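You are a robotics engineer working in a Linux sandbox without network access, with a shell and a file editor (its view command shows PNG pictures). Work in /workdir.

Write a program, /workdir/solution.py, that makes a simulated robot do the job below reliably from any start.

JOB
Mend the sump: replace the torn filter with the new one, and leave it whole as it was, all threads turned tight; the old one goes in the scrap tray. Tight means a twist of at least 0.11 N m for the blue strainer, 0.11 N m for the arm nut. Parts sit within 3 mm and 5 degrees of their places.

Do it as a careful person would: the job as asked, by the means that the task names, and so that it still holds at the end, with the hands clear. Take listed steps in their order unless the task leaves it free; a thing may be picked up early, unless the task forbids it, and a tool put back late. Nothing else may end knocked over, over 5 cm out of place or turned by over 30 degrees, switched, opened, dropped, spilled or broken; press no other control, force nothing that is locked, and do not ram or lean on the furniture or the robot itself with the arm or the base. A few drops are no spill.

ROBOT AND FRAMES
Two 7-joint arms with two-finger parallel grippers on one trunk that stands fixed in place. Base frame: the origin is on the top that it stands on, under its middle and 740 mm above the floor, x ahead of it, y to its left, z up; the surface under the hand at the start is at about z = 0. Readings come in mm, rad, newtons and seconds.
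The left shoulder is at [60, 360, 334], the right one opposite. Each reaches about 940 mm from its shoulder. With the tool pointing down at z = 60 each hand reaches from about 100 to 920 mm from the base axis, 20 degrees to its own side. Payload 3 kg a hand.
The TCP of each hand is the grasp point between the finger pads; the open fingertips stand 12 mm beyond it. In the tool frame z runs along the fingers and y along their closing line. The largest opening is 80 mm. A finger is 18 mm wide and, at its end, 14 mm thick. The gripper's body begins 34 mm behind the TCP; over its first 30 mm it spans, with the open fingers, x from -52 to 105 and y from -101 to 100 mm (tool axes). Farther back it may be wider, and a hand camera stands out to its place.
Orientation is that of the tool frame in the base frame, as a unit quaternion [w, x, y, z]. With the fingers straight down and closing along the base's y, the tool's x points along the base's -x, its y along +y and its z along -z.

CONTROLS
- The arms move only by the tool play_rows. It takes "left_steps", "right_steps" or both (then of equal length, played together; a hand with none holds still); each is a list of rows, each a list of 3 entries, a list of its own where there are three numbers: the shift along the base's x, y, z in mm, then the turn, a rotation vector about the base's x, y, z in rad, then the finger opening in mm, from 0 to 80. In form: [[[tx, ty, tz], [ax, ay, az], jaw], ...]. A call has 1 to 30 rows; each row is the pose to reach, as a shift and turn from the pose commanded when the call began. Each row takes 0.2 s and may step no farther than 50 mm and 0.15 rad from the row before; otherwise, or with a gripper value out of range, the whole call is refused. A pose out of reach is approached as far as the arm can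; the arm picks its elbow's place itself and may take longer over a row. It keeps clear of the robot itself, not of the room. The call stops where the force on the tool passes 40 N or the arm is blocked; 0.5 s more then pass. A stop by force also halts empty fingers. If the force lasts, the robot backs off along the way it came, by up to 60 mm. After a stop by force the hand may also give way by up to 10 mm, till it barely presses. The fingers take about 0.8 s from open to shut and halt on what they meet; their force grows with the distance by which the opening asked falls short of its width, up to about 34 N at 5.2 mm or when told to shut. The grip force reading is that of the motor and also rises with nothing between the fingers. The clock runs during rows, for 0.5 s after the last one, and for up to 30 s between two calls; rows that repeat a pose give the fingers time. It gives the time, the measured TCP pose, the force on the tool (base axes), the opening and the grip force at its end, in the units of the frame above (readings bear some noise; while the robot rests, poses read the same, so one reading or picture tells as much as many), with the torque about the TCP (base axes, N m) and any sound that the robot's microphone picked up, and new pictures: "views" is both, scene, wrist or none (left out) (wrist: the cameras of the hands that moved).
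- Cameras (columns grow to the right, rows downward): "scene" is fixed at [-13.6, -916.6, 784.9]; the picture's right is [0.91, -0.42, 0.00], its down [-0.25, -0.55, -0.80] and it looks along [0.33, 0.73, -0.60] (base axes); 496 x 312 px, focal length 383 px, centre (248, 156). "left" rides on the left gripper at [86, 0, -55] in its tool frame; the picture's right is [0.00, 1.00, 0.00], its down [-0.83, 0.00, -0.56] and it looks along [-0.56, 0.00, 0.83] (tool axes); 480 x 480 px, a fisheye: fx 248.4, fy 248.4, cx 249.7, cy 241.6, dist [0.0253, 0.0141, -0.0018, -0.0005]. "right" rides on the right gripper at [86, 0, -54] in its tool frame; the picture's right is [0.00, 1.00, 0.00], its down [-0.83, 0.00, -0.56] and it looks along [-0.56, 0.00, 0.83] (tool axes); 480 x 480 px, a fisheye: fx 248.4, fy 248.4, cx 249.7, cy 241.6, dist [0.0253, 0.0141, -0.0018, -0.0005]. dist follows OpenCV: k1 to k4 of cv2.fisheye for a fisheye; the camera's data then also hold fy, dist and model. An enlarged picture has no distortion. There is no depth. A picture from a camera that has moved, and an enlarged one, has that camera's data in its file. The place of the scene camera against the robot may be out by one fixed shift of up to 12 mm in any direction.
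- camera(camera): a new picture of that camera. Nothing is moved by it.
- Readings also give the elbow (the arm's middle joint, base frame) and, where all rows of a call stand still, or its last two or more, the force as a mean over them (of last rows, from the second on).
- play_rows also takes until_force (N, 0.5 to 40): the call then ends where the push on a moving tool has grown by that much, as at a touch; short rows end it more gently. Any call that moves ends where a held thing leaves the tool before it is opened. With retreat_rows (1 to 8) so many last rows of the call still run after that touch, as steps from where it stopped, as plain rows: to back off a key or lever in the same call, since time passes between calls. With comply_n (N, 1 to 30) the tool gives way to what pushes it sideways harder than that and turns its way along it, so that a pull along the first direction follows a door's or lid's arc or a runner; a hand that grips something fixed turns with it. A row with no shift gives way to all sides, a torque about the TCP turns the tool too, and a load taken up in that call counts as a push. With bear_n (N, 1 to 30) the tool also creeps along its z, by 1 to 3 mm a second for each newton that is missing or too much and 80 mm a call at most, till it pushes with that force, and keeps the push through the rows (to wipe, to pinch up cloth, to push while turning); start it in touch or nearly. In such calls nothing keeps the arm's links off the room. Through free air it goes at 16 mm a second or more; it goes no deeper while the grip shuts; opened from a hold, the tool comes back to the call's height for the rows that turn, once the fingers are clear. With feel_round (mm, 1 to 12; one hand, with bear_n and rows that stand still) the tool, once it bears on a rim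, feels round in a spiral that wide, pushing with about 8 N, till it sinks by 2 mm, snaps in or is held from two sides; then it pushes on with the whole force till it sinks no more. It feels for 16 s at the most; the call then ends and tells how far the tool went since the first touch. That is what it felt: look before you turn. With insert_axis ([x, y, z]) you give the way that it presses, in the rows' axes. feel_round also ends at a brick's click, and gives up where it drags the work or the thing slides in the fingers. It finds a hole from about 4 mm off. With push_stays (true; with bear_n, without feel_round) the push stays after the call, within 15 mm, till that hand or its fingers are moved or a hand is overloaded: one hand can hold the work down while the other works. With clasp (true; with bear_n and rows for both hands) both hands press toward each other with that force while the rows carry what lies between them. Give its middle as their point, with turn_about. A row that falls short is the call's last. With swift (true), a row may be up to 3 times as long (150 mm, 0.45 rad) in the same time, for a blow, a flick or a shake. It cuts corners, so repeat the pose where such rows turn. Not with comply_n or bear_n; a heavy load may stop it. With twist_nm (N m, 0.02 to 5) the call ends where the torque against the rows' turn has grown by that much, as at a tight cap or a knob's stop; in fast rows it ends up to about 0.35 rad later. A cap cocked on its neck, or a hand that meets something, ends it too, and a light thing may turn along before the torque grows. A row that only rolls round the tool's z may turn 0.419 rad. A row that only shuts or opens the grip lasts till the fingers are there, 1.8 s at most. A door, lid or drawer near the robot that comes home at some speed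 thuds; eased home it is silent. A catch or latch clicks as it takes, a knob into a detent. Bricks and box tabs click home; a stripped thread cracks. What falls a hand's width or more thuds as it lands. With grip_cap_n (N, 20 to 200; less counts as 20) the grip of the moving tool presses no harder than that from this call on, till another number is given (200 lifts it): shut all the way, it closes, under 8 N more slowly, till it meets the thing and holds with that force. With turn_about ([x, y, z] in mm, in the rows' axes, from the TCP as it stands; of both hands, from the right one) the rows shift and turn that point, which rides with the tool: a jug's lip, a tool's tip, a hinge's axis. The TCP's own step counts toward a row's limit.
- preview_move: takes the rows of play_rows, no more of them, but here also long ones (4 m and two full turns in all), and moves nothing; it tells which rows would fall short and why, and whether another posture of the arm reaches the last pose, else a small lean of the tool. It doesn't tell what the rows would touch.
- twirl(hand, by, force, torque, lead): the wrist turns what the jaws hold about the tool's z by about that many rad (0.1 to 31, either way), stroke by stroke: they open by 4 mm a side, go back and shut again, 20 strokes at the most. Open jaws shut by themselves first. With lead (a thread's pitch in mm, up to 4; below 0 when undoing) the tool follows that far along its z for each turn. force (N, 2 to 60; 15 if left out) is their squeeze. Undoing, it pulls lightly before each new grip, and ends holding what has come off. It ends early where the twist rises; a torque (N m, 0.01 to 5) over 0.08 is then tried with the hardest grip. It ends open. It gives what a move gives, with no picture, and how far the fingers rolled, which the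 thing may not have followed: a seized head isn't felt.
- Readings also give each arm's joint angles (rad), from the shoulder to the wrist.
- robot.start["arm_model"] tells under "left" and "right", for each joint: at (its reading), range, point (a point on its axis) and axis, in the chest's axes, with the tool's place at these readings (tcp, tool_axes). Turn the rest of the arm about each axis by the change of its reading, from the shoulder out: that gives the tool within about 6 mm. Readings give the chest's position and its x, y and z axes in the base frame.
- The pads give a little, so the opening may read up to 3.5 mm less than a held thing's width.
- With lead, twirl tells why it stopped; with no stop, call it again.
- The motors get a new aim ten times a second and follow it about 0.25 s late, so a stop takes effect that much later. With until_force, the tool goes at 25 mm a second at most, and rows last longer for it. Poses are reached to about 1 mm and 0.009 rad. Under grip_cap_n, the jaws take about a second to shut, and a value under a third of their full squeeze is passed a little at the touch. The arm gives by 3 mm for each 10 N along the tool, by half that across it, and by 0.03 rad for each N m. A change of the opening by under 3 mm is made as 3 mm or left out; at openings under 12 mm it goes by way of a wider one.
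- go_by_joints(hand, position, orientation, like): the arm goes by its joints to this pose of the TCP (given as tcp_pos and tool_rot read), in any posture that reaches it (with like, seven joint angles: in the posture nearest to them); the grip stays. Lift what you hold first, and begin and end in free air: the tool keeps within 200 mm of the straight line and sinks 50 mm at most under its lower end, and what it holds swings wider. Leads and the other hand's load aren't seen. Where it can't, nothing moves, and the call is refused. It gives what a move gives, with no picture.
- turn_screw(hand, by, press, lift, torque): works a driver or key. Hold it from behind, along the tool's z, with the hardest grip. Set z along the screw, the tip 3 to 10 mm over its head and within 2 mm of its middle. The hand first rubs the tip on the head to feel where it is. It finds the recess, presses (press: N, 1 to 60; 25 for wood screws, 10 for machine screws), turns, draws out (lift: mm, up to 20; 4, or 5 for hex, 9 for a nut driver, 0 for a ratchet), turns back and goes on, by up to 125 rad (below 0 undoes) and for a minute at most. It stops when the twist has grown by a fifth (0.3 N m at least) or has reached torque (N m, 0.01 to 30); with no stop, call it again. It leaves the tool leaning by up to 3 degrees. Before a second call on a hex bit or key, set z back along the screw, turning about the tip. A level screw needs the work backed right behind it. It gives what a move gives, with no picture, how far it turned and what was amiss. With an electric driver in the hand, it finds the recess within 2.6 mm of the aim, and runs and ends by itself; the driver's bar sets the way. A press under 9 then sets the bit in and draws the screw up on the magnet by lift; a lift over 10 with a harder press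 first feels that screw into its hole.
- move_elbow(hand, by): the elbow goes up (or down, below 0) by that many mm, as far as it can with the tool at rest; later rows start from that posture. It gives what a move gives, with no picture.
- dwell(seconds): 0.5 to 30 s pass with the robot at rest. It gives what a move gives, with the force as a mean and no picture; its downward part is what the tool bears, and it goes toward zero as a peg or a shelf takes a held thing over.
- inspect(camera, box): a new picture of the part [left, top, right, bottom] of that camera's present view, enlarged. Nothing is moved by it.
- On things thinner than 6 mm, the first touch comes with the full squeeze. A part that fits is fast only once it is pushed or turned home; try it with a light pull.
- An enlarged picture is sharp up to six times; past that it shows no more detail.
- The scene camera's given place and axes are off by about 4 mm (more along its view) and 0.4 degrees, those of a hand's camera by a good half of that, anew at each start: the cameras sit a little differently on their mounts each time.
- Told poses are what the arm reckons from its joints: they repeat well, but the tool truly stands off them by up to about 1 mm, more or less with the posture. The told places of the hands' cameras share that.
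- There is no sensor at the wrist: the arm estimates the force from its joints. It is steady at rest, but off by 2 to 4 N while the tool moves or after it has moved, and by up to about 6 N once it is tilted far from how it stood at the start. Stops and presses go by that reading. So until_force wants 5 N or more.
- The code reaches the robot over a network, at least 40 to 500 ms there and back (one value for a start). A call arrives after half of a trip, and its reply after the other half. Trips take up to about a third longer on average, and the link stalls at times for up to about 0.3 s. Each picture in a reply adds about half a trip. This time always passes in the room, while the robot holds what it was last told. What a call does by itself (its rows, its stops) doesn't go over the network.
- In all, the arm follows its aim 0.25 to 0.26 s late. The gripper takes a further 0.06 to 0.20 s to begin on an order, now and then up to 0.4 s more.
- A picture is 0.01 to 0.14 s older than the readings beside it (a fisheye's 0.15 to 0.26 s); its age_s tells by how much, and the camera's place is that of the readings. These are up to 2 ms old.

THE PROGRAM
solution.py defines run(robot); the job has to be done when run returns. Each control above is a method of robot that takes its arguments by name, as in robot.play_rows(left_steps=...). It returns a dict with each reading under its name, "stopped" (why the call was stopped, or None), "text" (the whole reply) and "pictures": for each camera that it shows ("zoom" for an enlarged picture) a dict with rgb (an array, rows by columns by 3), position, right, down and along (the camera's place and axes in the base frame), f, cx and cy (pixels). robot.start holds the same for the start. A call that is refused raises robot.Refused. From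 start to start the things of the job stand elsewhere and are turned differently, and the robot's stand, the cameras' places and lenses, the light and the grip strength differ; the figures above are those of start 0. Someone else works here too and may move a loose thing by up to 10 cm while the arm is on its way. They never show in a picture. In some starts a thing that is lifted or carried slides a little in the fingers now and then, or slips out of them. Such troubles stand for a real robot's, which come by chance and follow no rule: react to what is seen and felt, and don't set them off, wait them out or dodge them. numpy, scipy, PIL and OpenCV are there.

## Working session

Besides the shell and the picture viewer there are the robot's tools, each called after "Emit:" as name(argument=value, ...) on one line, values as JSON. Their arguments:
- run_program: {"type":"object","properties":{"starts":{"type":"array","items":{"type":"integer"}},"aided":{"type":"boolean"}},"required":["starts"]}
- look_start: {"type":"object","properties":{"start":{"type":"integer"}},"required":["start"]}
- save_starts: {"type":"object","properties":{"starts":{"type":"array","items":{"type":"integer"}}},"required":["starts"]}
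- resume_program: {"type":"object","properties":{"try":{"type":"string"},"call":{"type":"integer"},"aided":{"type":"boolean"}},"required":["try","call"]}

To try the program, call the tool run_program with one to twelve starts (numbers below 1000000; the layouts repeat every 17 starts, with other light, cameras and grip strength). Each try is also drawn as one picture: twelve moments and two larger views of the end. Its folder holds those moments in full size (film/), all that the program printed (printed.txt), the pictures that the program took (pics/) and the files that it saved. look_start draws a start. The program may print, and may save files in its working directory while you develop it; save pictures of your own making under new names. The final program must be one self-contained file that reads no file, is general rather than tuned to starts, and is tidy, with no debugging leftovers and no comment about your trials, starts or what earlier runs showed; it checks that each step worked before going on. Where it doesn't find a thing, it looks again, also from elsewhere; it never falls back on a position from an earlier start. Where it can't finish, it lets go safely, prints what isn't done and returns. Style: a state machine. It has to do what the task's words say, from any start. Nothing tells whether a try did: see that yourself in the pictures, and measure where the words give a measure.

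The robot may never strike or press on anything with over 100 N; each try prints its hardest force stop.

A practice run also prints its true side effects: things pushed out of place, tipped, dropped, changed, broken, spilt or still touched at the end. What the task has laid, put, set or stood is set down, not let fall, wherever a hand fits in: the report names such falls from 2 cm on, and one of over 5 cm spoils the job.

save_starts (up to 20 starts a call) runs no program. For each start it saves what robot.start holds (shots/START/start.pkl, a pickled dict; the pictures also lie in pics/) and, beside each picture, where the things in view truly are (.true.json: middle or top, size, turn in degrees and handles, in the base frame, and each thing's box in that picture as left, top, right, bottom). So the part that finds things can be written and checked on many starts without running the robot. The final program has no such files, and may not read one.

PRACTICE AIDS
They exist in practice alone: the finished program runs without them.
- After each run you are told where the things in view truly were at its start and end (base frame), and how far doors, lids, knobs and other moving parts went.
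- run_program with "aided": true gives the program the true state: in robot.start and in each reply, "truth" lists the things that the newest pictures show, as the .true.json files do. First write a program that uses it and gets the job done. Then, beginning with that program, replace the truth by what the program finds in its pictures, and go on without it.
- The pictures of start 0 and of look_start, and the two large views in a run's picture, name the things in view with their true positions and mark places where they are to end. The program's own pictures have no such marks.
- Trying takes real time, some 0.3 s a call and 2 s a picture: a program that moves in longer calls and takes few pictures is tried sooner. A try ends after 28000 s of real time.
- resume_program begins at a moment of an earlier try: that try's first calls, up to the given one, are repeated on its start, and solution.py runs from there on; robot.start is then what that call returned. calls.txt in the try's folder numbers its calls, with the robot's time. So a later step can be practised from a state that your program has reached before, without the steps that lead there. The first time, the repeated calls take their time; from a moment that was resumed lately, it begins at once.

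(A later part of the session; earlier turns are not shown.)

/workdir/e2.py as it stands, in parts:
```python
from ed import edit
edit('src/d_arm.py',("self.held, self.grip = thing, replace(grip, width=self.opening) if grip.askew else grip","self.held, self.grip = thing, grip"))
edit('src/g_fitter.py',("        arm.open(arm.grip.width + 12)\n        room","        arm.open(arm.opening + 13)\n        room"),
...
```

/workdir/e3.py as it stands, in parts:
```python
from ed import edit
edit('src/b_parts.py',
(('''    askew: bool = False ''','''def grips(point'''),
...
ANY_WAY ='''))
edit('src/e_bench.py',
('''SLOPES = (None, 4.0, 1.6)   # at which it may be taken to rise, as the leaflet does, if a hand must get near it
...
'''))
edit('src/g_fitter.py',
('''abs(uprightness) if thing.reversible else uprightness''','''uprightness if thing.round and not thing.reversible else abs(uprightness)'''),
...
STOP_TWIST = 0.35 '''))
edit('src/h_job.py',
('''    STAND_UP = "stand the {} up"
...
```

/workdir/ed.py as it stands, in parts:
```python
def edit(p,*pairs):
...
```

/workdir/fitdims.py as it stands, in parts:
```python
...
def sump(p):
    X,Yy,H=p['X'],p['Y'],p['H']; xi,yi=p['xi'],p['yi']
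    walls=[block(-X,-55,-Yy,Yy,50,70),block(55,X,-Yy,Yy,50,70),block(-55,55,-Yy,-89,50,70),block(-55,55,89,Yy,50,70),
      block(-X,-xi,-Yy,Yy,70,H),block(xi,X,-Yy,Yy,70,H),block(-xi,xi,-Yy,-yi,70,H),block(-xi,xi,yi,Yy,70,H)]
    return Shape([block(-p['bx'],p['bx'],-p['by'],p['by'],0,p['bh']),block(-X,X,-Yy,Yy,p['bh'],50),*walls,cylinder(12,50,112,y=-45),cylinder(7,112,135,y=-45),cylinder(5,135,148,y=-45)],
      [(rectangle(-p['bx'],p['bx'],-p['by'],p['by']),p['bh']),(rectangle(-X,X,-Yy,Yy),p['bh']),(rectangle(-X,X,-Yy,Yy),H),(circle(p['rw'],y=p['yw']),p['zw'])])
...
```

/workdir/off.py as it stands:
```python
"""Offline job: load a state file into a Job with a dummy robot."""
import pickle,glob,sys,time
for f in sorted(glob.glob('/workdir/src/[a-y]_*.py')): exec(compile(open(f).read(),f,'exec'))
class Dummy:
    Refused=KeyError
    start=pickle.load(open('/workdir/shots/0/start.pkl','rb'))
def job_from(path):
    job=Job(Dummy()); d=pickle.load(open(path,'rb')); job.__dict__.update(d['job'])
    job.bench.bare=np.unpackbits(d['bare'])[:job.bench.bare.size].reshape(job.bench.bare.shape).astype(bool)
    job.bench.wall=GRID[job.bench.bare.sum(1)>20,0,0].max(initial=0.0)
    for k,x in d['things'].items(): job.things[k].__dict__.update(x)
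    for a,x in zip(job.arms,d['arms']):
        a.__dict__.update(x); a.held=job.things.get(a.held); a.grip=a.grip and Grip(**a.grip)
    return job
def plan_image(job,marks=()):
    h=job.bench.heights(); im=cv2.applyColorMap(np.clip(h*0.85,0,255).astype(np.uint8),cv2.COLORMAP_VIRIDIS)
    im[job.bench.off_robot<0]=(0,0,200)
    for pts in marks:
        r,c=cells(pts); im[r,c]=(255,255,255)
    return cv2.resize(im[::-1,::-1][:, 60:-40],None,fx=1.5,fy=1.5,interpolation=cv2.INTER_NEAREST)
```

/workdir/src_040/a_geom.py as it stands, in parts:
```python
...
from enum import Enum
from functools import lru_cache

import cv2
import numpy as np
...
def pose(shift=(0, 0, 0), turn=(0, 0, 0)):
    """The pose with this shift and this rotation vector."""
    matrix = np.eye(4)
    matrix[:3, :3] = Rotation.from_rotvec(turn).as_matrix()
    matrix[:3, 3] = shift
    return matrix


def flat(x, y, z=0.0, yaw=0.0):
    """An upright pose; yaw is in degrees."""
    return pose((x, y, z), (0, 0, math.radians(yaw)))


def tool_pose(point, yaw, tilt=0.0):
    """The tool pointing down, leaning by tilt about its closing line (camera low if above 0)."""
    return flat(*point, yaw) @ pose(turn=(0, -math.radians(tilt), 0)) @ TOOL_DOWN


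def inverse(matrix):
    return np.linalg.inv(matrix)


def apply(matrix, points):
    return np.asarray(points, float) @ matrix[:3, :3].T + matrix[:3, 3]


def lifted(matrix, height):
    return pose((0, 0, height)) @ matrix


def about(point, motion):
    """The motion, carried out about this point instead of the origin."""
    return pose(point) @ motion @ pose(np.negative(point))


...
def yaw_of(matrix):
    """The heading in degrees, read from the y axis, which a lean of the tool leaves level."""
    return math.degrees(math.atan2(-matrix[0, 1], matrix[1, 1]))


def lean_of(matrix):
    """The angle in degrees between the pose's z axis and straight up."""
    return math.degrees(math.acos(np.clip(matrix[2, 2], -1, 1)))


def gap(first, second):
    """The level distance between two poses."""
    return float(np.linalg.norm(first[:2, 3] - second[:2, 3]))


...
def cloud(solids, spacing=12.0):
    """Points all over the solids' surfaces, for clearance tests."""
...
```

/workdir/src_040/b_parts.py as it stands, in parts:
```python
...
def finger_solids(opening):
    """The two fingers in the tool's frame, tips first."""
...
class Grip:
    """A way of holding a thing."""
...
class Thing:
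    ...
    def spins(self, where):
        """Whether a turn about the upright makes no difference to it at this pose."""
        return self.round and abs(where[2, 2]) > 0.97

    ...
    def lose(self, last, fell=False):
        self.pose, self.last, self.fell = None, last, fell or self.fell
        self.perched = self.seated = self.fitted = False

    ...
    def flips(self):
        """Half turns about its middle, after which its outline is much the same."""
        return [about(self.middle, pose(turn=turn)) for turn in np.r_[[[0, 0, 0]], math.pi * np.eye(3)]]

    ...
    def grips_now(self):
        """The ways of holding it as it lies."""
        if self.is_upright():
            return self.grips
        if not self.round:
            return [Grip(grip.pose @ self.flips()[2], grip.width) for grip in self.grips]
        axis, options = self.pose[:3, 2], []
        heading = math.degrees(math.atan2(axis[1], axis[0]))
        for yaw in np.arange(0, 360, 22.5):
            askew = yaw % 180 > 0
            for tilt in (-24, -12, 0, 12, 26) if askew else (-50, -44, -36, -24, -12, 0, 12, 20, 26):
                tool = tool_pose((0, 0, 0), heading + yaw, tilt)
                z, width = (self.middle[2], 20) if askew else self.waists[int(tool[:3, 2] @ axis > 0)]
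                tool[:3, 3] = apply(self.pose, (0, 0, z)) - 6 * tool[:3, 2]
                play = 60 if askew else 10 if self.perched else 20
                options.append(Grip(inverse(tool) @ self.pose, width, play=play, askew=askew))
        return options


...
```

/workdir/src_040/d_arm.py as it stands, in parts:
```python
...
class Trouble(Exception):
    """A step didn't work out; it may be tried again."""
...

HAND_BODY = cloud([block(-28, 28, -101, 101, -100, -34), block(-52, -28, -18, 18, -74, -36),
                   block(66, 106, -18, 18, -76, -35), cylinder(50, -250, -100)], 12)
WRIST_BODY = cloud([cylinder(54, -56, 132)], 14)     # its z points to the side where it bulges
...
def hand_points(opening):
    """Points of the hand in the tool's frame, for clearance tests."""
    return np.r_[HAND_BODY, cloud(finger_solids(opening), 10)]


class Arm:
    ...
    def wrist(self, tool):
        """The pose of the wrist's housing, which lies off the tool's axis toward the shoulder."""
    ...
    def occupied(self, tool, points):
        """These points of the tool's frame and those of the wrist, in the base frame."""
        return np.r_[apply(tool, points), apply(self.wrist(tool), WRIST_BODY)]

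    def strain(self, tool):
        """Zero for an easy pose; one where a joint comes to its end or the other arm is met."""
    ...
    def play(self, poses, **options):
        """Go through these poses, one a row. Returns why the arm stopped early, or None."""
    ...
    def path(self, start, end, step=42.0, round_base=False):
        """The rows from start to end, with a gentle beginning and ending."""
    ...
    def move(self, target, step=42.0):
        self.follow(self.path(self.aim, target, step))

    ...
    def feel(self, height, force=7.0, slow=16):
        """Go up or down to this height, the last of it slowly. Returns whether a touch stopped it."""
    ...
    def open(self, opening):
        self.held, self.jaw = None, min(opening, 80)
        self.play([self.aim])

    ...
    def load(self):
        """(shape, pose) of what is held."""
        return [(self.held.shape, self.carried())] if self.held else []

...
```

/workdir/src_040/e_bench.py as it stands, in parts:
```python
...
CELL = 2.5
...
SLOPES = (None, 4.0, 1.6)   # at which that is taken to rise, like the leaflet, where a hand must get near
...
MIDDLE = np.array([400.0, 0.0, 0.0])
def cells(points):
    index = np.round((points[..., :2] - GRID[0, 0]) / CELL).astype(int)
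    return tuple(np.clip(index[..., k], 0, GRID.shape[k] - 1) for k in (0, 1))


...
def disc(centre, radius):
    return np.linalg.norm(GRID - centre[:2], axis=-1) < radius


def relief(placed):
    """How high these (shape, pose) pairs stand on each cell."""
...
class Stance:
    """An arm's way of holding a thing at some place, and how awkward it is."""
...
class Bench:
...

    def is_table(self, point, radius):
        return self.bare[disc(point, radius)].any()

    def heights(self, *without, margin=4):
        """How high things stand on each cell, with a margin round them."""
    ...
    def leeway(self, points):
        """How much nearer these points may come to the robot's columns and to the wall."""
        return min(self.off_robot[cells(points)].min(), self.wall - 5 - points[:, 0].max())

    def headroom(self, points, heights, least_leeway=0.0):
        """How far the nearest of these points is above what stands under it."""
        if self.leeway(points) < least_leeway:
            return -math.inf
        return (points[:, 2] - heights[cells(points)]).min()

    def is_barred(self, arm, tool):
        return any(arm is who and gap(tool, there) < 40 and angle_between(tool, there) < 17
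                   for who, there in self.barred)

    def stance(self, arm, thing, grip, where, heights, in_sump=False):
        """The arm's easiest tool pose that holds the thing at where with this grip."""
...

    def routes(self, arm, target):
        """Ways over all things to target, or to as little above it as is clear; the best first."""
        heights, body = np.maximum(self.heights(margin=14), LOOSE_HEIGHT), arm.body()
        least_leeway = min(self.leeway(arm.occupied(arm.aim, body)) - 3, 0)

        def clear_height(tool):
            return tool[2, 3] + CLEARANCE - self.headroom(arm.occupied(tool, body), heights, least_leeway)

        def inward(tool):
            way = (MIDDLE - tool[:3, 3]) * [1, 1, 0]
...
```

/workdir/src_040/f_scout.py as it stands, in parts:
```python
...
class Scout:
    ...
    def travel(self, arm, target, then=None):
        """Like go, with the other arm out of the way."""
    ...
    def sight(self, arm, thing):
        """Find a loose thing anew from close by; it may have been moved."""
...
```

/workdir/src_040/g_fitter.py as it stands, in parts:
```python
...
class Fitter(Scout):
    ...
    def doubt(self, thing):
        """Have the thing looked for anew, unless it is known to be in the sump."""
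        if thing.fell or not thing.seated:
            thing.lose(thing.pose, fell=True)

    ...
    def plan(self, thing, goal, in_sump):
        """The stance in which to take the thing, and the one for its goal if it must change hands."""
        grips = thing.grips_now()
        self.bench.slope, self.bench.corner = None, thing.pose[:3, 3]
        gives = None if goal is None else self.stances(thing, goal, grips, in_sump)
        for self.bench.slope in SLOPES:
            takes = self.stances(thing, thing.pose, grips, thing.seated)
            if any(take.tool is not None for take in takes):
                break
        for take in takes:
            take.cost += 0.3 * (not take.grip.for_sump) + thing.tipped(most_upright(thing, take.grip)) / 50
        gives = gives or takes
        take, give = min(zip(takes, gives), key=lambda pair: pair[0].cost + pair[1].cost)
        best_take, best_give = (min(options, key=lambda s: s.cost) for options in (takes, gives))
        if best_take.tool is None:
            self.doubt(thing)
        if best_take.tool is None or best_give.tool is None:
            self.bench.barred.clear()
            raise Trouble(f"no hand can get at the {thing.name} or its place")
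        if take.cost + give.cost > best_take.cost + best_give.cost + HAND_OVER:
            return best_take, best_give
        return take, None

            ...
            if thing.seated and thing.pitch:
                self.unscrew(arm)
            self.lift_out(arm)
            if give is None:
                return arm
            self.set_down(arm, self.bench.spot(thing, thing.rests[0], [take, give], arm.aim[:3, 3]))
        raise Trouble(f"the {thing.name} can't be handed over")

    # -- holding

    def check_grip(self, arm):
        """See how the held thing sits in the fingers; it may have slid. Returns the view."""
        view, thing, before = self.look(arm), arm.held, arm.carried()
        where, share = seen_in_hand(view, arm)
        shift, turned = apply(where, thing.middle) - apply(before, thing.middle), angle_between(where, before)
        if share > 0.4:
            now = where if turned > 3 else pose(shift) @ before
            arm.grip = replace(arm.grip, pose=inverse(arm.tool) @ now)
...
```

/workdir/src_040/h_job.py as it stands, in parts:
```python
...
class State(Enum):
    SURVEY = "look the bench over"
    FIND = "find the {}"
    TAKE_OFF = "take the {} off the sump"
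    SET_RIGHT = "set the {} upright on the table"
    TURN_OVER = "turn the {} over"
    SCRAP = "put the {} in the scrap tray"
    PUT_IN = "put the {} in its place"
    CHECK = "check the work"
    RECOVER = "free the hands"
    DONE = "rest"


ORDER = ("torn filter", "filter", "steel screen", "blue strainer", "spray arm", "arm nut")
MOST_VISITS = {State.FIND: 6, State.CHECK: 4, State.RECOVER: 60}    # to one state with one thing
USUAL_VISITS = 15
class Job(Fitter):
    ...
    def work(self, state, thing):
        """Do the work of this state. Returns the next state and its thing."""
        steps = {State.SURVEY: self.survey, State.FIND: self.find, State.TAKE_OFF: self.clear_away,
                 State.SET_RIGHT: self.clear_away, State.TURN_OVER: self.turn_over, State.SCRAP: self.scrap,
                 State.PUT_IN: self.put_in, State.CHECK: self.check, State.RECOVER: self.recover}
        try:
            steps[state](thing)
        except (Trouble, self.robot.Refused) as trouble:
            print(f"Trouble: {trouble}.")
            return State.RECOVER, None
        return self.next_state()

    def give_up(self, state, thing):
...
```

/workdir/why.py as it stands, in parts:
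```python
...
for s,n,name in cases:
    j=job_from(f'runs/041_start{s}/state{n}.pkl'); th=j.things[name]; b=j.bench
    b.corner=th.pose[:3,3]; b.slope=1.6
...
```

View /workdir/t.png

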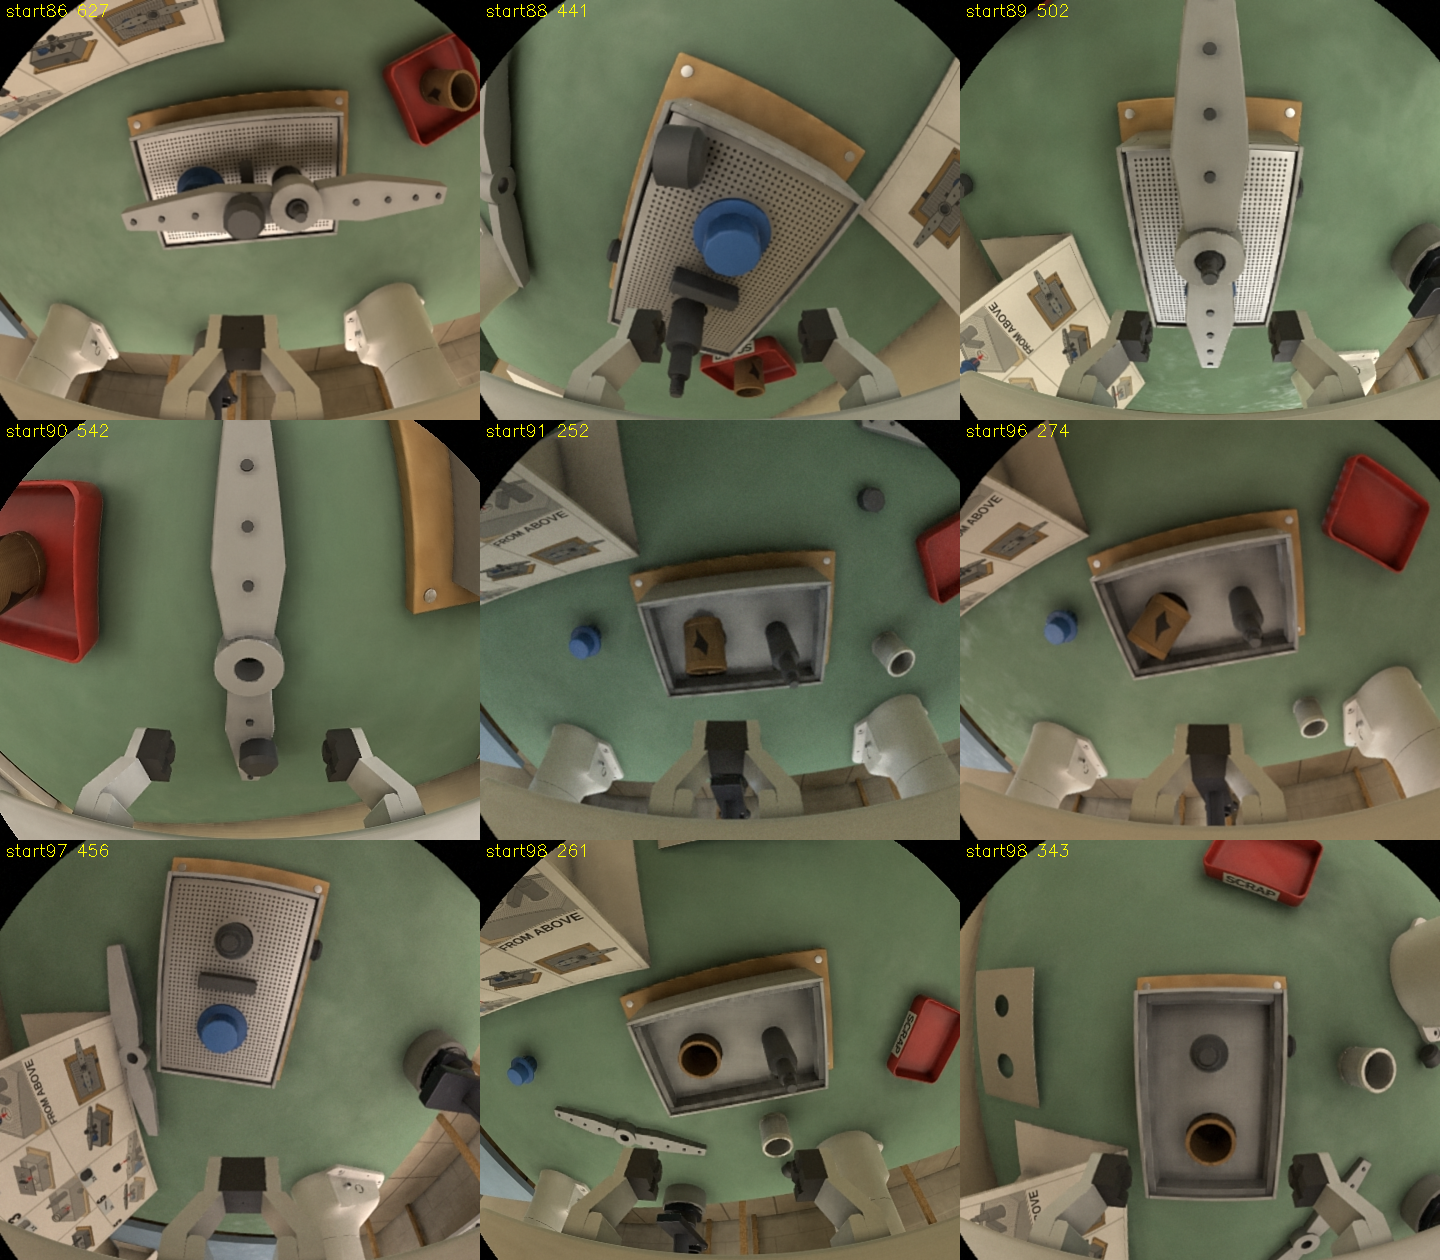

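```bash
cd /workdir && sed -i 's/b=j.bench$/b=j.bench; th.pose=th.last if th.pose is None else th.pose/' why.py && python3 why.py
```

```text
== 91 torn filter [337.  -9.  40.] lean 47 wall 705.0 sump [320. -50.   0.] 0 axis in sump [-0.73 -0.01  0.68] [17. 41. 40.]
   ('right', 46, 12, 80, np.True_, 0.05, array([-15.,   1.,  87.]), 69)
   ('left', 46, 12, 80, np.True_, 0.95, array([-15.,   1., 144.]), 48)
   ('right', -134, 12, 80, np.True_, 0.62, array([-15.,  11.,  87.]), 69)
   ('left', -134, 12, 80, np.True_, 0.04, array([-15.,  11., 144.]), 48)
== 96 torn filter [327. -19.  50.] lean 60 wall 705.0 sump [320. -49.   0.] 0 axis in sump [-0.55  0.67  0.5 ] [ 7. 30. 50.]
   ('right', -51, 12, 68, np.False_, 1.06, array([-9., 30., 74.]), 91)
   ('left', -51, 12, 68, np.False_, 0.05, array([ -9.,  30., 171.]), 88)
   ('right', 129, 12, 68, np.False_, 0.04, array([-9., 15., 74.]), 91)
   ('left', 129, 12, 68, np.False_, 0.68, array([ -9.,  15., 171.]), 88)
== 89 arm nut [ 660. -118.   21.] lean 180 wall 702.5 sump [319. -50.  -0.] 0 axis in sump [-0. -0. -1.] [341. -69.  21.]
   ('right', -151, 50, 51, np.False_, 0.96, array([ 6.,  6., -5.]), -4)
   ('right', -151, 50, 51, np.False_, 0.96, array([ 6.,  6., -5.]), -4)
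   ('right', -151, 44, 51, np.False_, 0.95, array([ 7., 13., 18.]), -13)
   ('right', -151, 44, 51, np.False_, 0.95, array([ 7., 13., 18.]), -13)
== 97 spray arm [442.  73.  22.] lean 180 wall 707.5 sump [320. -49.   0.] 0 axis in sump [-0. -0. -1.] [123. 122.  21.]
   ('right', 98, 0, 58.0, False, 0.0, array([-10., -28.,  85.]), 147)
   ('right', -82, 0, 58.0, False, 1.34, array([-10., -28.,  85.]), 147)
   ('left', 98, 0, 58.0, False, 1.42, array([-10., -28.,  71.]), 147)
   ('left', -82, 0, 58.0, False, 0.0, array([-10., -28.,  71.]), 147)
== 88 spray arm [ 143. -186.   21.] lean 90 wall 750.0 sump [ 370. -150.    0.] 0 axis in sump [-0.99 -0.15  0.  ] [-227.  -37.   21.]
   ('right', -91, 90, 49.0, False, 1.57, array([ -33., -106.,  -35.]), 10)
   ('right', 89, 90, 49.0, False, 0.18, array([ -33., -106.,  -35.]), 10)
   ('left', -91, 90, 60.0, False, 0.2, array([ -38., -106.,  -47.]), 85)
   ('left', -91, 90, 49.0, False, 0.2, array([ -33., -106.,  -47.]), 76)
== 98 steel screen [ 375. -195.   75.] lean 175 wall 755.0 sump [ 370. -200.    0.] 0 axis in sump [ 0.09  0.01 -1.  ] [ 5.  5. 75.]
   ('right', 90, 25, 70.0, False, 0.06, array([-14., -12., 151.]), 131)
   ('left', 90, 25, 70.0, False, 1.3, array([-14., -12., 149.]), 128)
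   ('right', 0, 20, 31.0, False, 0.08, array([-38., -37.,  92.]), 187)
   ('left', 0, 20, 31.0, False, 0.26, array([-38., -37., 145.]), 187)
```

```bash
cd /workdir && cat > why2.py <<'E'
from off import *
cases=[('91',297,'torn filter'),('96',319,'torn filter'),('89',519,'arm nut')]
for s,n,name in cases:
  for margin in (4,0):
    j=job_from(f'runs/041_start{s}/state{n}.pkl'); th=j.things[name]; b=j.bench; th.pose=th.last if th.pose is None else th.pose
    th.perched=name!='arm nut'
    b.corner=th.pose[:3,3]; b.slope=1.6
    h=b.heights(th,margin=margin)
    print('==',s,name,margin)
    res=[]
    for arm in j.arms:
        for g in th.grips_now():
            tool=th.pose@inverse(g.pose); yaws=[0]
            if th.spins(th.pose): yaws=np.arange(0,360,15)
            for y in yaws:
                t=about(th.pose[:3,3],flat(0,0,0,y))@tool
                c=max(arm.strain(t),arm.strain(lifted(t,100)))
                f=apply(t,cloud(finger_solids(g.opening),10)); hb=apply(t,HAND_BODY); w=apply(arm.wrist(t),WRIST_BODY)
                hr=[(p[:,2]-h[cells(p)]).min() for p in (f,hb,w)]; lw=b.leeway(np.r_[f,hb,w])
                k=np.argmin(f[:,2]-h[cells(f)])
                res.append((min(min(hr),lw,(1.1-c)*30),arm.side,round(yaw_of(t)),round(180-lean_of(t)),g.opening,bool(g.askew),round(c,2),np.round(hr),round(lw),np.round(apply(inverse(j.sump.pose),f[k]))))
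    for r in sorted(res,key=lambda r:-r[0])[:5]: print('  ',r[1:])
E
python3 why2.py; cat shots/0/pics/*scene*.true.json | head -c 1500
```

```text
== 91 torn filter 4
   ('right', 46, 12, 80, True, 0.05, array([-15.,   1.,  87.]), 69, array([-35.,  87.,  55.]))
   ('left', 46, 12, 80, True, 0.95, array([-15.,   1., 144.]), 48, array([-35.,  87.,  55.]))
   ('right', -134, 12, 80, True, 0.62, array([-15.,  11.,  87.]), 69, array([-35.,  87.,  55.]))
   ('left', -134, 12, 80, True, 0.04, array([-15.,  11., 144.]), 48, array([-35.,  87.,  55.]))
   ('right', -44, 12, 80, True, 0.89, array([-17.,  16.,  74.]), 110, array([32., 83., 53.]))
== 91 torn filter 0
   ('right', -44, 12, 80, True, 0.89, array([ 0., 21., 74.]), 110, array([-36.,  -4.,  50.]))
   ('left', -44, 12, 80, True, 0.05, array([  0.,  21., 156.]), 105, array([-36.,  -4.,  50.]))
   ('right', 136, 12, 80, True, 0.04, array([ 0.,  1., 74.]), 110, array([-36.,  -4.,  50.]))
   ('left', 136, 12, 80, True, 0.57, array([  0.,   1., 156.]), 105, array([-36.,  -4.,  50.]))
   ('right', -134, 0, 80, True, 0.59, array([-1., 23., 91.]), 78, array([-39.,  90.,  69.]))
== 96 torn filter 4
   ('right', -51, 24, 58, False, 1.08, array([-8., 22., 69.]), 122, array([13., 93., 69.]))
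   ('left', -51, 24, 58, False, 0.07, array([ -8.,  22., 177.]), 119, array([13., 93., 69.]))
   ('right', 129, 20, 58, False, 0.05, array([-8., -1., 75.]), 111, array([13., 93., 68.]))
   ('left', 129, 20, 58, False, 0.7, array([ -8.,  -1., 173.]), 108, array([13., 93., 68.]))
   ('left', 129, 44, 58, False, 0.74, array([-9., -3., 99.]), 62, array([11., 95., 68.]))
== 96 torn filter 0
   ('right', -51, 24, 58, False, 1.08, array([-5., 27., 87.]), 122, array([ 9., 98., 71.]))
   ('left', -51, 24, 58, False, 0.07, array([ -5.,  27., 180.]), 119, array([ 9., 98., 71.]))
   ('right', 129, 12, 58, False, 0.04, array([ -5.,  29., 163.]), 38, array([11., 95., 65.]))
   ('right', -51, 12, 58, False, 1.06, array([ -5.,  30., 163.]), 38, array([ 5., 90., 65.]))
   ('left', 129, 12, 58, False, 0.68, array([ -5.,  29., 208.]), 65, array([11., 95., 65.]))
== 89 arm nut 4
   ('right', -151, 50, 51, False, 0.96, array([ 6.,  6., -5.]), -4, array([320., -34.,   6.]))
   ('right', -151, 50, 51, False, 0.96, array([ 6.,  6., -5.]), -4, array([352., -92.,   6.]))
   ('right', -151, 44, 51, False, 0.95, array([ 7., 13., 18.]), -13, array([319., -35.,   7.]))
   ('right', -151, 44, 51, False, 0.95, array([ 7., 13., 18.]), -13, array([351., -92.,   7.]))
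   ('left', -1, 0, 80, True, np.float64(0.82), array([  3.,  30., 132.]), -15, array([351., -30.,   3.]))
== 89 arm nut 0
   ('right', -151, 50, 51, False, 0.96, array([ 6.,  6., -3.]), -4, array([320., -34.,   6.]))
   ('right', -151, 50, 51, False, 0.96, array([ 6.,  6., -3.]), -4, array([352., -92.,   6.]))
   ('right', -151, 44, 51, False, 0.95, array([ 7., 13., 20.]), -13, array([319., -35.,   7.]))
   ('right', -151, 44, 51, False, 0.95, array([ 7., 13., 20.]), -13, array([351., -92.,   7.]))
   ('left', -1, 0, 80, True, np.float64(0.82), array([  3.,  30., 132.]), -15, array([351., -30.,   3.]))
{"time_s": 0.0, "things": [{"name": "filter", "centre": [252.0, -309.0, 29.0], "size": [48.0, 48.0, 57.0], "yaw": 118.0, "tilt": 0, "foot_top_z": [0.0, 57.0], "box": [233, 222, 252, 251]}, {"name": "steel screen", "centre": [320.0, -50.0, 81.0], "size": [190.0, 122.0, 21.0], "yaw": -90.0, "tilt": 0, "foot_top_z": [70.0, 91.0], "box": [200, 141, 259, 184]}, {"name": "spray arm", "centre": [320.0, -95.0, 123.0], "size": [300.0, 40.0, 22.0], "yaw": -90.0, "tilt": 0, "foot_top_z": [112.0, 134.0], "box": [213, 130, 259, 191]}, {"name": "blue strainer", "centre": [320.0, -10.0, 72.0], "size": [50.0, 50.0, 50.0], "yaw": -90.0, "tilt": 0, "foot_top_z": [47.0, 97.0], "box": [216, 147, 227, 158]}, {"name": "arm nut", "centre": [320.0, -95.0, 146.0], "size": [32.0, 32.0, 21.0], "yaw": -90.0, "tilt": 0, "foot_top_z": [135.0, 156.0], "box": [228, 144, 239, 156]}, {"name": "scrap tray", "top": [361.0, -405.0, 4.0], "size": [120.0, 100.0], "yaw": -95.0}, {"name": "sump leaflet", "centre": [564.0, 181.0, 133.0], "size": [420.0, 193.0, 265.0], "yaw": -84.0, "tilt": 0, "foot_top_z": [0.0, 265.0], "box": [218, 40, 320, 163]}, {"name": "scrap tray", "centre": [361.0, -405.0, 14.0], "size": [130.0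, 110.0, 28.0], "yaw": -95.0, "tilt": 0, "foot_top_z": [0.0, 28.0], "box": [269, 227, 328, 281]}]}
```

```bash
cd /workdir && cat ed.py && cat > e1.py <<'E'
from ed import edit
edit('src/b_parts.py',
('''        if not self.round:
            return [Grip(grip.pose @ self.flips()[2], grip.width) for grip in self.grips]
''','''        if not self.round:
            inverted = lean_of(self.pose) > 140
            return [Grip(grip.pose @ self.flips()[2], grip.width) for grip in self.grips if inverted]
'''))
edit('src/d_arm.py',
('''HAND_BODY = cloud(''','''class NoGrip(Trouble):
    """No hand fits round a thing as it lies."""


HAND_BODY = cloud('''))
edit('src/e_bench.py',
('''    def is_table(self, point, radius):
        return self.bare[disc(point, radius)].any()
''','''    def is_table(self, point, radius):
        return self.off_robot[cells(point)] > 8 and self.bare[disc(point, radius)].any()
'''),
('''    def routes(self, arm, target):
''','''    def nudges(self, thing, heights):
        """(start, shift) for fingertips that push the thing upright, or drag it to where there is room."""
        body = apply(thing.pose, thing.cloud)
        if 14 < lean_of(thing.pose) < 140 and (thing.perched or not thing.round):
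            way = -thing.pose[:3, 2] * [1, 1, 0] / np.linalg.norm(thing.pose[:2, 2])
            crest = np.r_[body[body[:, 2] > body[:, 2].max() - 4, :2].mean(0), body[:, 2].max() - 9]
            yield crest - 36 * way, 65 * way
        taken = (heights > body[:, 2].min() + 8) | (self.off_robot < 0)
        room = np.minimum(ndimage.distance_transform_edt(~taken) * CELL, 120)
        shifts = np.array([apply(flat(0, 0, 0, yaw), (length, 0, 0))
                           for length in (30, 60, 90) for yaw in range(0, 360, 15)])
        tops, half_length = relief([(thing.shape, thing.pose)]), thing.cloud[:, 1].max()
        for y in (0,) if thing.round else (0.8 * half_length, -0.8 * half_length):
            start = apply(thing.pose, thing.middle + [0, y, 0])
            start[2] = tops[cells(start)] - 6
            gains = room[cells(start + np.linspace(0, 1, 7)[:, None, None] * shifts)] - room[cells(start)]
            gains = gains.mean(0) + 5 * gains.min(0) - np.linalg.norm(start + shifts - MIDDLE, axis=1) / 50
            yield start, shifts[np.argmax(gains)]

    def nudging(self, thing, arms):
        """The stance of the shut fingers at the start of the easiest nudge, and its shift."""
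        best, best_shift, hand = Stance(arms[0], None, cost=1.1), None, hand_points(0)
        self.slope, self.corner = SLOPES[-1], thing.pose[:3, 3]
        heights = self.heights(thing)
        for start, shift in self.nudges(thing, heights):
            for arm, yaw, tilt in product(arms, range(0, 360, 15), (0, -25, -45, 20)):
                tool = tool_pose(start, yaw, tilt) @ pose((0, 0, -13))
                tools = [pose(share * shift) @ tool for share in (0, 0.33, 0.67, 1)]
                cost = max(map(arm.strain, tools))
                if cost < best.cost and not self.is_barred(arm, tool) and all(
                        self.headroom(arm.occupied(there, hand), heights) > -1 for there in tools):
                    best, best_shift = Stance(arm, None, tool, cost), shift
            if best.tool is not None:
                break
        return best, best_shift

    def routes(self, arm, target):
'''))
edit('src/a_geom.py',('from functools import lru_cache\n','from functools import lru_cache\nfrom itertools import product\n'))
edit('src/g_fitter.py',
('''            if any(take.tool is not None for take in takes):
                break
        for take in takes:
''','''            if any(take.tool is not None for take in takes):
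                break
        else:
            self.bench.barred.clear()
            raise NoGrip(f"no hand can get at the {thing.name}")
        for take in takes:
'''),
('''        if best_take.tool is None:
            self.doubt(thing)
        if best_take.tool is None or best_give.tool is None:
            self.bench.barred.clear()
            raise Trouble(f"no hand can get at the {thing.name} or its place")
''','''        if best_give.tool is None:
            self.bench.barred.clear()
            raise Trouble(f"no hand can get at the place for the {thing.name}")
'''),
('''    # -- holding
''','''    def nudge(self, thing):
        """Shift a thing that can't be gripped with the shut fingertips; it must then be found anew."""
        (stance, shift), planned = self.bench.nudging(thing, self.arms), thing.pose
        arm, tool = stance.arm, stance.tool
        if tool is None or thing.seated:
            self.doubt(thing)
            raise Trouble(f"not even a fingertip can shift the {thing.name}")
        arm.jaw = 80
        self.travel(arm, lifted(tool, 70), tool)
        self.sight(arm, thing)
        if gap(thing.pose, planned) < 8:
            arm.open(0)
            arm.move(lifted(tool, 30))
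            arm.feel(tool[2, 3], force=6, slow=30)
            arm.play(arm.path(arm.aim, pose(shift) @ arm.aim, 5), until_force=15)
            arm.feel(arm.aim[2, 3] + 40, force=12)
            arm.open(80)
            thing.lose(pose(shift / 2) @ thing.pose, fell=True)
        self.bench.slope = None

    # -- holding
'''))
edit('src/h_job.py',
('''    SCRAP = "put''','''    NUDGE = "push the {} to where it can be gripped"
    SCRAP = "put'''),
('State.FIND: 6,','State.FIND: 10,'),
(('''        steps = {State.SURVEY''','''        except (Trouble, self.robot.Refused) as trouble:
            print(f"Trouble: {trouble}.")
            return State.RECOVER'''),'''        steps = {State.SURVEY: self.survey, State.FIND: self.find, State.TAKE_OFF: self.clear_away,
                 State.SET_RIGHT: self.clear_away, State.TURN_OVER: self.turn_over, State.NUDGE: self.nudge,
                 State.SCRAP: self.scrap, State.PUT_IN: self.put_in, State.CHECK: self.check,
                 State.RECOVER: self.recover}
        try:
            steps[state](thing)
        except NoGrip as trouble:
            print(f"Trouble: {trouble}.")
            return State.NUDGE, thing
'''))
E
python3 e1.py && sed -n '/def work/,/def give_up/p' src/h_job.py
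```

```text
def edit(p,*pairs):
    s=open(p).read()
    for a,b in pairs:
        if isinstance(a,tuple):
            i=s.index(a[0]); j=s.index(a[1],i) if a[1] else len(s); s=s[:i]+b+s[j:]
        else:
            assert a in s,(p,a); s=s.replace(a,b)
    open(p,'w').write(s)
    def work(self, state, thing):
        """Do the work of this state. Returns the next state and its thing."""
        steps = {State.SURVEY: self.survey, State.FIND: self.find, State.TAKE_OFF: self.clear_away,
                 State.SET_RIGHT: self.clear_away, State.TURN_OVER: self.turn_over, State.NUDGE: self.nudge,
                 State.SCRAP: self.scrap, State.PUT_IN: self.put_in, State.CHECK: self.check,
                 State.RECOVER: self.recover}
        try:
            steps[state](thing)
        except NoGrip as trouble:
            print(f"Trouble: {trouble}.")
            return State.NUDGE, thing
        except (Trouble, self.robot.Refused) as trouble:
            print(f"Trouble: {trouble}.")
            return State.RECOVER, None
        return self.next_state()

    def give_up(self, state, thing):
```

```bash
cd /workdir && cat > why3.py <<'E'
from off import *
cases=[('91',297,'torn filter'),('96',319,'torn filter'),('89',519,'arm nut'),('97',471,'spray arm'),('88',458,'spray arm'),('98',261,'arm nut')]
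ims=[]
for s,n,name in cases:
    j=job_from(f'runs/041_start{s}/state{n}.pkl'); th=j.things[name]; b=j.bench; th.pose=th.last if th.pose is None else th.pose
    th.perched=name=='torn filter'
    t0=time.time()
    try: print(s,'plan',[x and x.tool is not None for x in j.plan(th,None,False)])
    except Trouble as e: print(s,e)
    st,sh=b.nudging(th,j.arms)
    print('  ',np.round(th.pose[:3,3]),[(np.round(a),np.round(c)) for a,c in b.nudges(th,b.heights(th))])
    marks=[apply(th.pose,th.cloud)]
    if st.tool is not None:
        print('  ->',st.arm.side,np.round(st.tool[:3,3]),round(yaw_of(st.tool)),round(180-lean_of(st.tool)),np.round(sh),round(st.cost,2),'%.1fs'%(time.time()-t0))
        marks.append(st.tool[:3,3]+np.linspace(0,1,30)[:,None]*sh)
    im=plan_image(j,marks); ims.append(im[150:,150:-150])
cv2.imwrite('t.png',cv2.resize(np.vstack([np.hstack(ims[:3]),np.hstack(ims[3:])]),None,fx=0.7,fy=0.7,interpolation=cv2.INTER_AREA))
E
python3 why3.py
```

```text
91 no hand can get at the torn filter
   [337.  -9.  40.] [(array([275.,  -7.,  87.]), array([65.,  1., -0.])), (array([317.,  -9.,  90.]), array([ 0., 90.,  0.]))]
  -> left [275.  -7. 100.] -105 0 [65.  1. -0.] 0.0 0.4s
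96 no hand can get at the torn filter
   [327. -19.  50.] [(array([282.,  38.,  90.]), array([ 41., -50.,  -0.])), (array([312.,  -0.,  89.]), array([ 0., 90.,  0.]))]
  -> left [282.  38. 103.] -105 0 [ 41. -50.  -0.] 0.0 0.4s
89 no hand can get at the arm nut
   [ 660. -118.   21.] [(array([ 660., -118.,   15.]), array([-87., -23.,   0.]))]
97 no hand can get at the spray arm
   [442.  73.  22.] [(array([460., -46.,  15.]), array([ 78., -45.,   0.])), (array([425., 191.,  15.]), array([-90.,   0.,   0.]))]
  -> left [460. -46.  28.] -165 0 [ 78. -45.   0.] 0.04 0.2s
88 no hand can get at the spray arm
   [ 143. -186.   21.] [(array([  98., -193.,   32.]), array([64.,  9., -0.])), (array([ 150., -307.,   34.]), array([45., 78.,  0.])), (array([115., -69.,  34.]), array([ 45., -78.,   0.]))]
  -> right [ 104. -187.   41.] 45 45 [64.  9. -0.] 0.13 0.2s
98 no hand can get at the arm nut
   [  58. -241.   15.] [(array([  66., -247.,   25.]), array([ 0., 90.,  0.]))]
```

View /workdir/t.png

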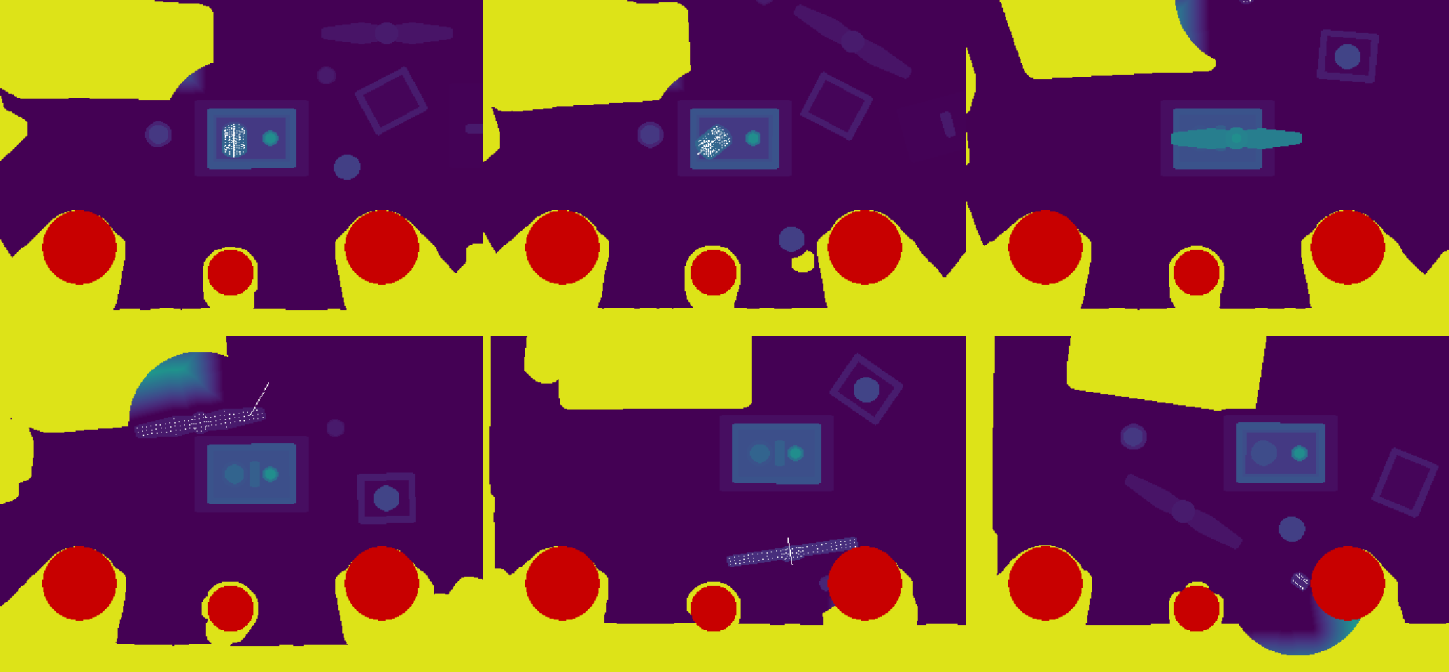

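```bash
cd /workdir && cat > e1.py <<'E'
from ed import edit
edit('src/e_bench.py',
(('''        taken = (heights > body''','''    def nudging('''),'''        taken = (heights > body[:, 2].min() + 8) | (self.off_robot < 0)
        room = CELL * (ndimage.distance_transform_edt(~taken) - ndimage.distance_transform_edt(taken))
        shifts = np.array([apply(flat(0, 0, 0, yaw), (length, 0, 0))
                           for length in (30, 60, 100) for yaw in range(0, 360, 10)])
        rooms = np.minimum([room[cells(body + share * shifts[:, None])] for share in (0.25, 0.5, 1)], 80)
        shift = shifts[np.argmax(rooms[-1].mean(1) + 3 * rooms.min((0, 2)))]
        end = 0.8 * thing.cloud[:, 1].max() * (not thing.round) * np.sign(thing.pose[:3, 1] @ shift)
        for y in (end, 0):
            start = apply(thing.pose, thing.middle + [0, y, 0])
            yield np.r_[start[:2], relief([(thing.shape, thing.pose)])[cells(start)] - 6], shift

'''))
E
python3 e1.py && python3 why3.py && ./build.sh runs/041_start91/state252.pkl && grep -n "STATE" runs/041_start91/log.txt | sed -n 8,14p; python3 -c "
import pickle;d=pickle.load(open('runs/041_start91/state252.pkl','rb'));print(d['state'],d['thing'])"; tail -5 runs/041_start91/calls.txt
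```

```text
91 no hand can get at the torn filter
   [337.  -9.  40.] [(array([275.,  -7.,  87.]), array([65.,  1., -0.])), (array([317.,  -9.,  90.]), array([  0., 100.,   0.])), (array([317.,  -9.,  90.]), array([  0., 100.,   0.]))]
  -> left [275.  -7. 100.] -105 0 [65.  1. -0.] 0.0 0.4s
96 no hand can get at the torn filter
   [327. -19.  50.] [(array([282.,  38.,  90.]), array([ 41., -50.,  -0.])), (array([312.,  -0.,  89.]), array([-34.,  94.,   0.])), (array([312.,  -0.,  89.]), array([-34.,  94.,   0.]))]
  -> left [282.  38. 103.] -105 0 [ 41. -50.  -0.] 0.0 0.4s
89 no hand can get at the arm nut
   [ 660. -118.   21.] [(array([ 660., -118.,   15.]), array([-98., -17.,   0.])), (array([ 660., -118.,   15.]), array([-98., -17.,   0.]))]
97 no hand can get at the spray arm
   [442.  73.  22.] [(array([460., -46.,  15.]), array([ 10., -59.,   0.])), (array([442.,  73.,  16.]), array([ 10., -59.,   0.]))]
  -> left [460. -46.  28.] -165 0 [ 10. -59.   0.] 0.04 0.2s
88 no hand can get at the spray arm
   [ 143. -186.   21.] [(array([  98., -193.,   32.]), array([64.,  9., -0.])), (array([115., -69.,  34.]), array([64., 77.,  0.])), (array([ 132., -188.,   35.]), array([64., 77.,  0.]))]
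  -> right [ 104. -187.   41.] 45 45 [64.  9. -0.] 0.13 0.2s
98 no hand can get at the arm nut
   [  58. -241.   15.] [(array([  66., -247.,   25.]), array([  0., 100.,   0.])), (array([  66., -247.,   25.]), array([  0., 100.,   0.]))]
2185 solution.py
265:[243  419.7] STATE FIND torn filter
279:[252  434.2] STATE SET_RIGHT torn filter
281:[252  434.2] STATE RECOVER 
282:[252  434.2] STATE FIND torn filter
296:[261  468.1] STATE SET_RIGHT torn filter
298:[261  468.1] STATE RECOVER 
299:[261  468.1] STATE FIND torn filter
FIND torn filter
296 604.2 s play_rows
297 604.3 s camera
298 621.5 s preview_move
299 627.6 s play_rows
300 629.1 s go_by_joints
```

Emit:
resume_program(try="041_start91", call=252, aided=true)

```text
start 91: the program ran to its end; ended at 1090 s after 359 calls; force stops 0; side effects: none; picture: runs/042_start91/film.png
truly, at the start (base frame, mm): filter middle [254.0, -283.0, 29.0], turned -134.0 degrees; steel screen middle [320.0, -50.0, 81.0], turned -90.0 degrees; spray arm middle [320.0, -95.0, 123.0], turned -90.0 degrees; blue strainer middle [320.0, -10.0, 72.0], turned -90.0 degrees; arm nut middle [320.0, -95.0, 146.0], turned -90.0 degrees; scrap tray top [407.0, -386.0, 4.0], turned -61.0 degrees; scrap tray middle [407.0, -386.0, 14.0], turned -61.0 degrees; sump leaflet middle [526.0, 269.0, 133.0], turned -91.0 degrees
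truly, at the end (base frame, mm): steel screen middle [321.0, -51.0, 81.0], turned -90.0 degrees; spray arm middle [321.0, -95.0, 123.0], turned -90.0 degrees; blue strainer middle [320.0, -10.0, 72.0], turned -7.0 degrees; arm nut middle [320.0, -95.0, 146.0], turned 34.0 degrees; torn filter middle [411.0, -385.0, 33.0], turned 157.0 degrees; scrap tray top [408.0, -386.0, 4.0], turned -61.0 degrees; sump leaflet middle [526.0, 269.0, 133.0], turned -91.0 degrees; scrap tray middle [408.0, -386.0, 14.0], turned -61.0 degrees
@261 SET_RIGHT torn filter: Trouble: no hand can get at the torn filter.
@319 SCRAP torn filter: Trouble: the torn filter slipped in the right hand.
@475 PUT_IN blue strainer: The blue strainer is tight: it bore 0.45 N m.
@593 PUT_IN arm nut: The arm nut is tight: it bore 0.29 N m.
@611 CHECK : The sump is mended.
```

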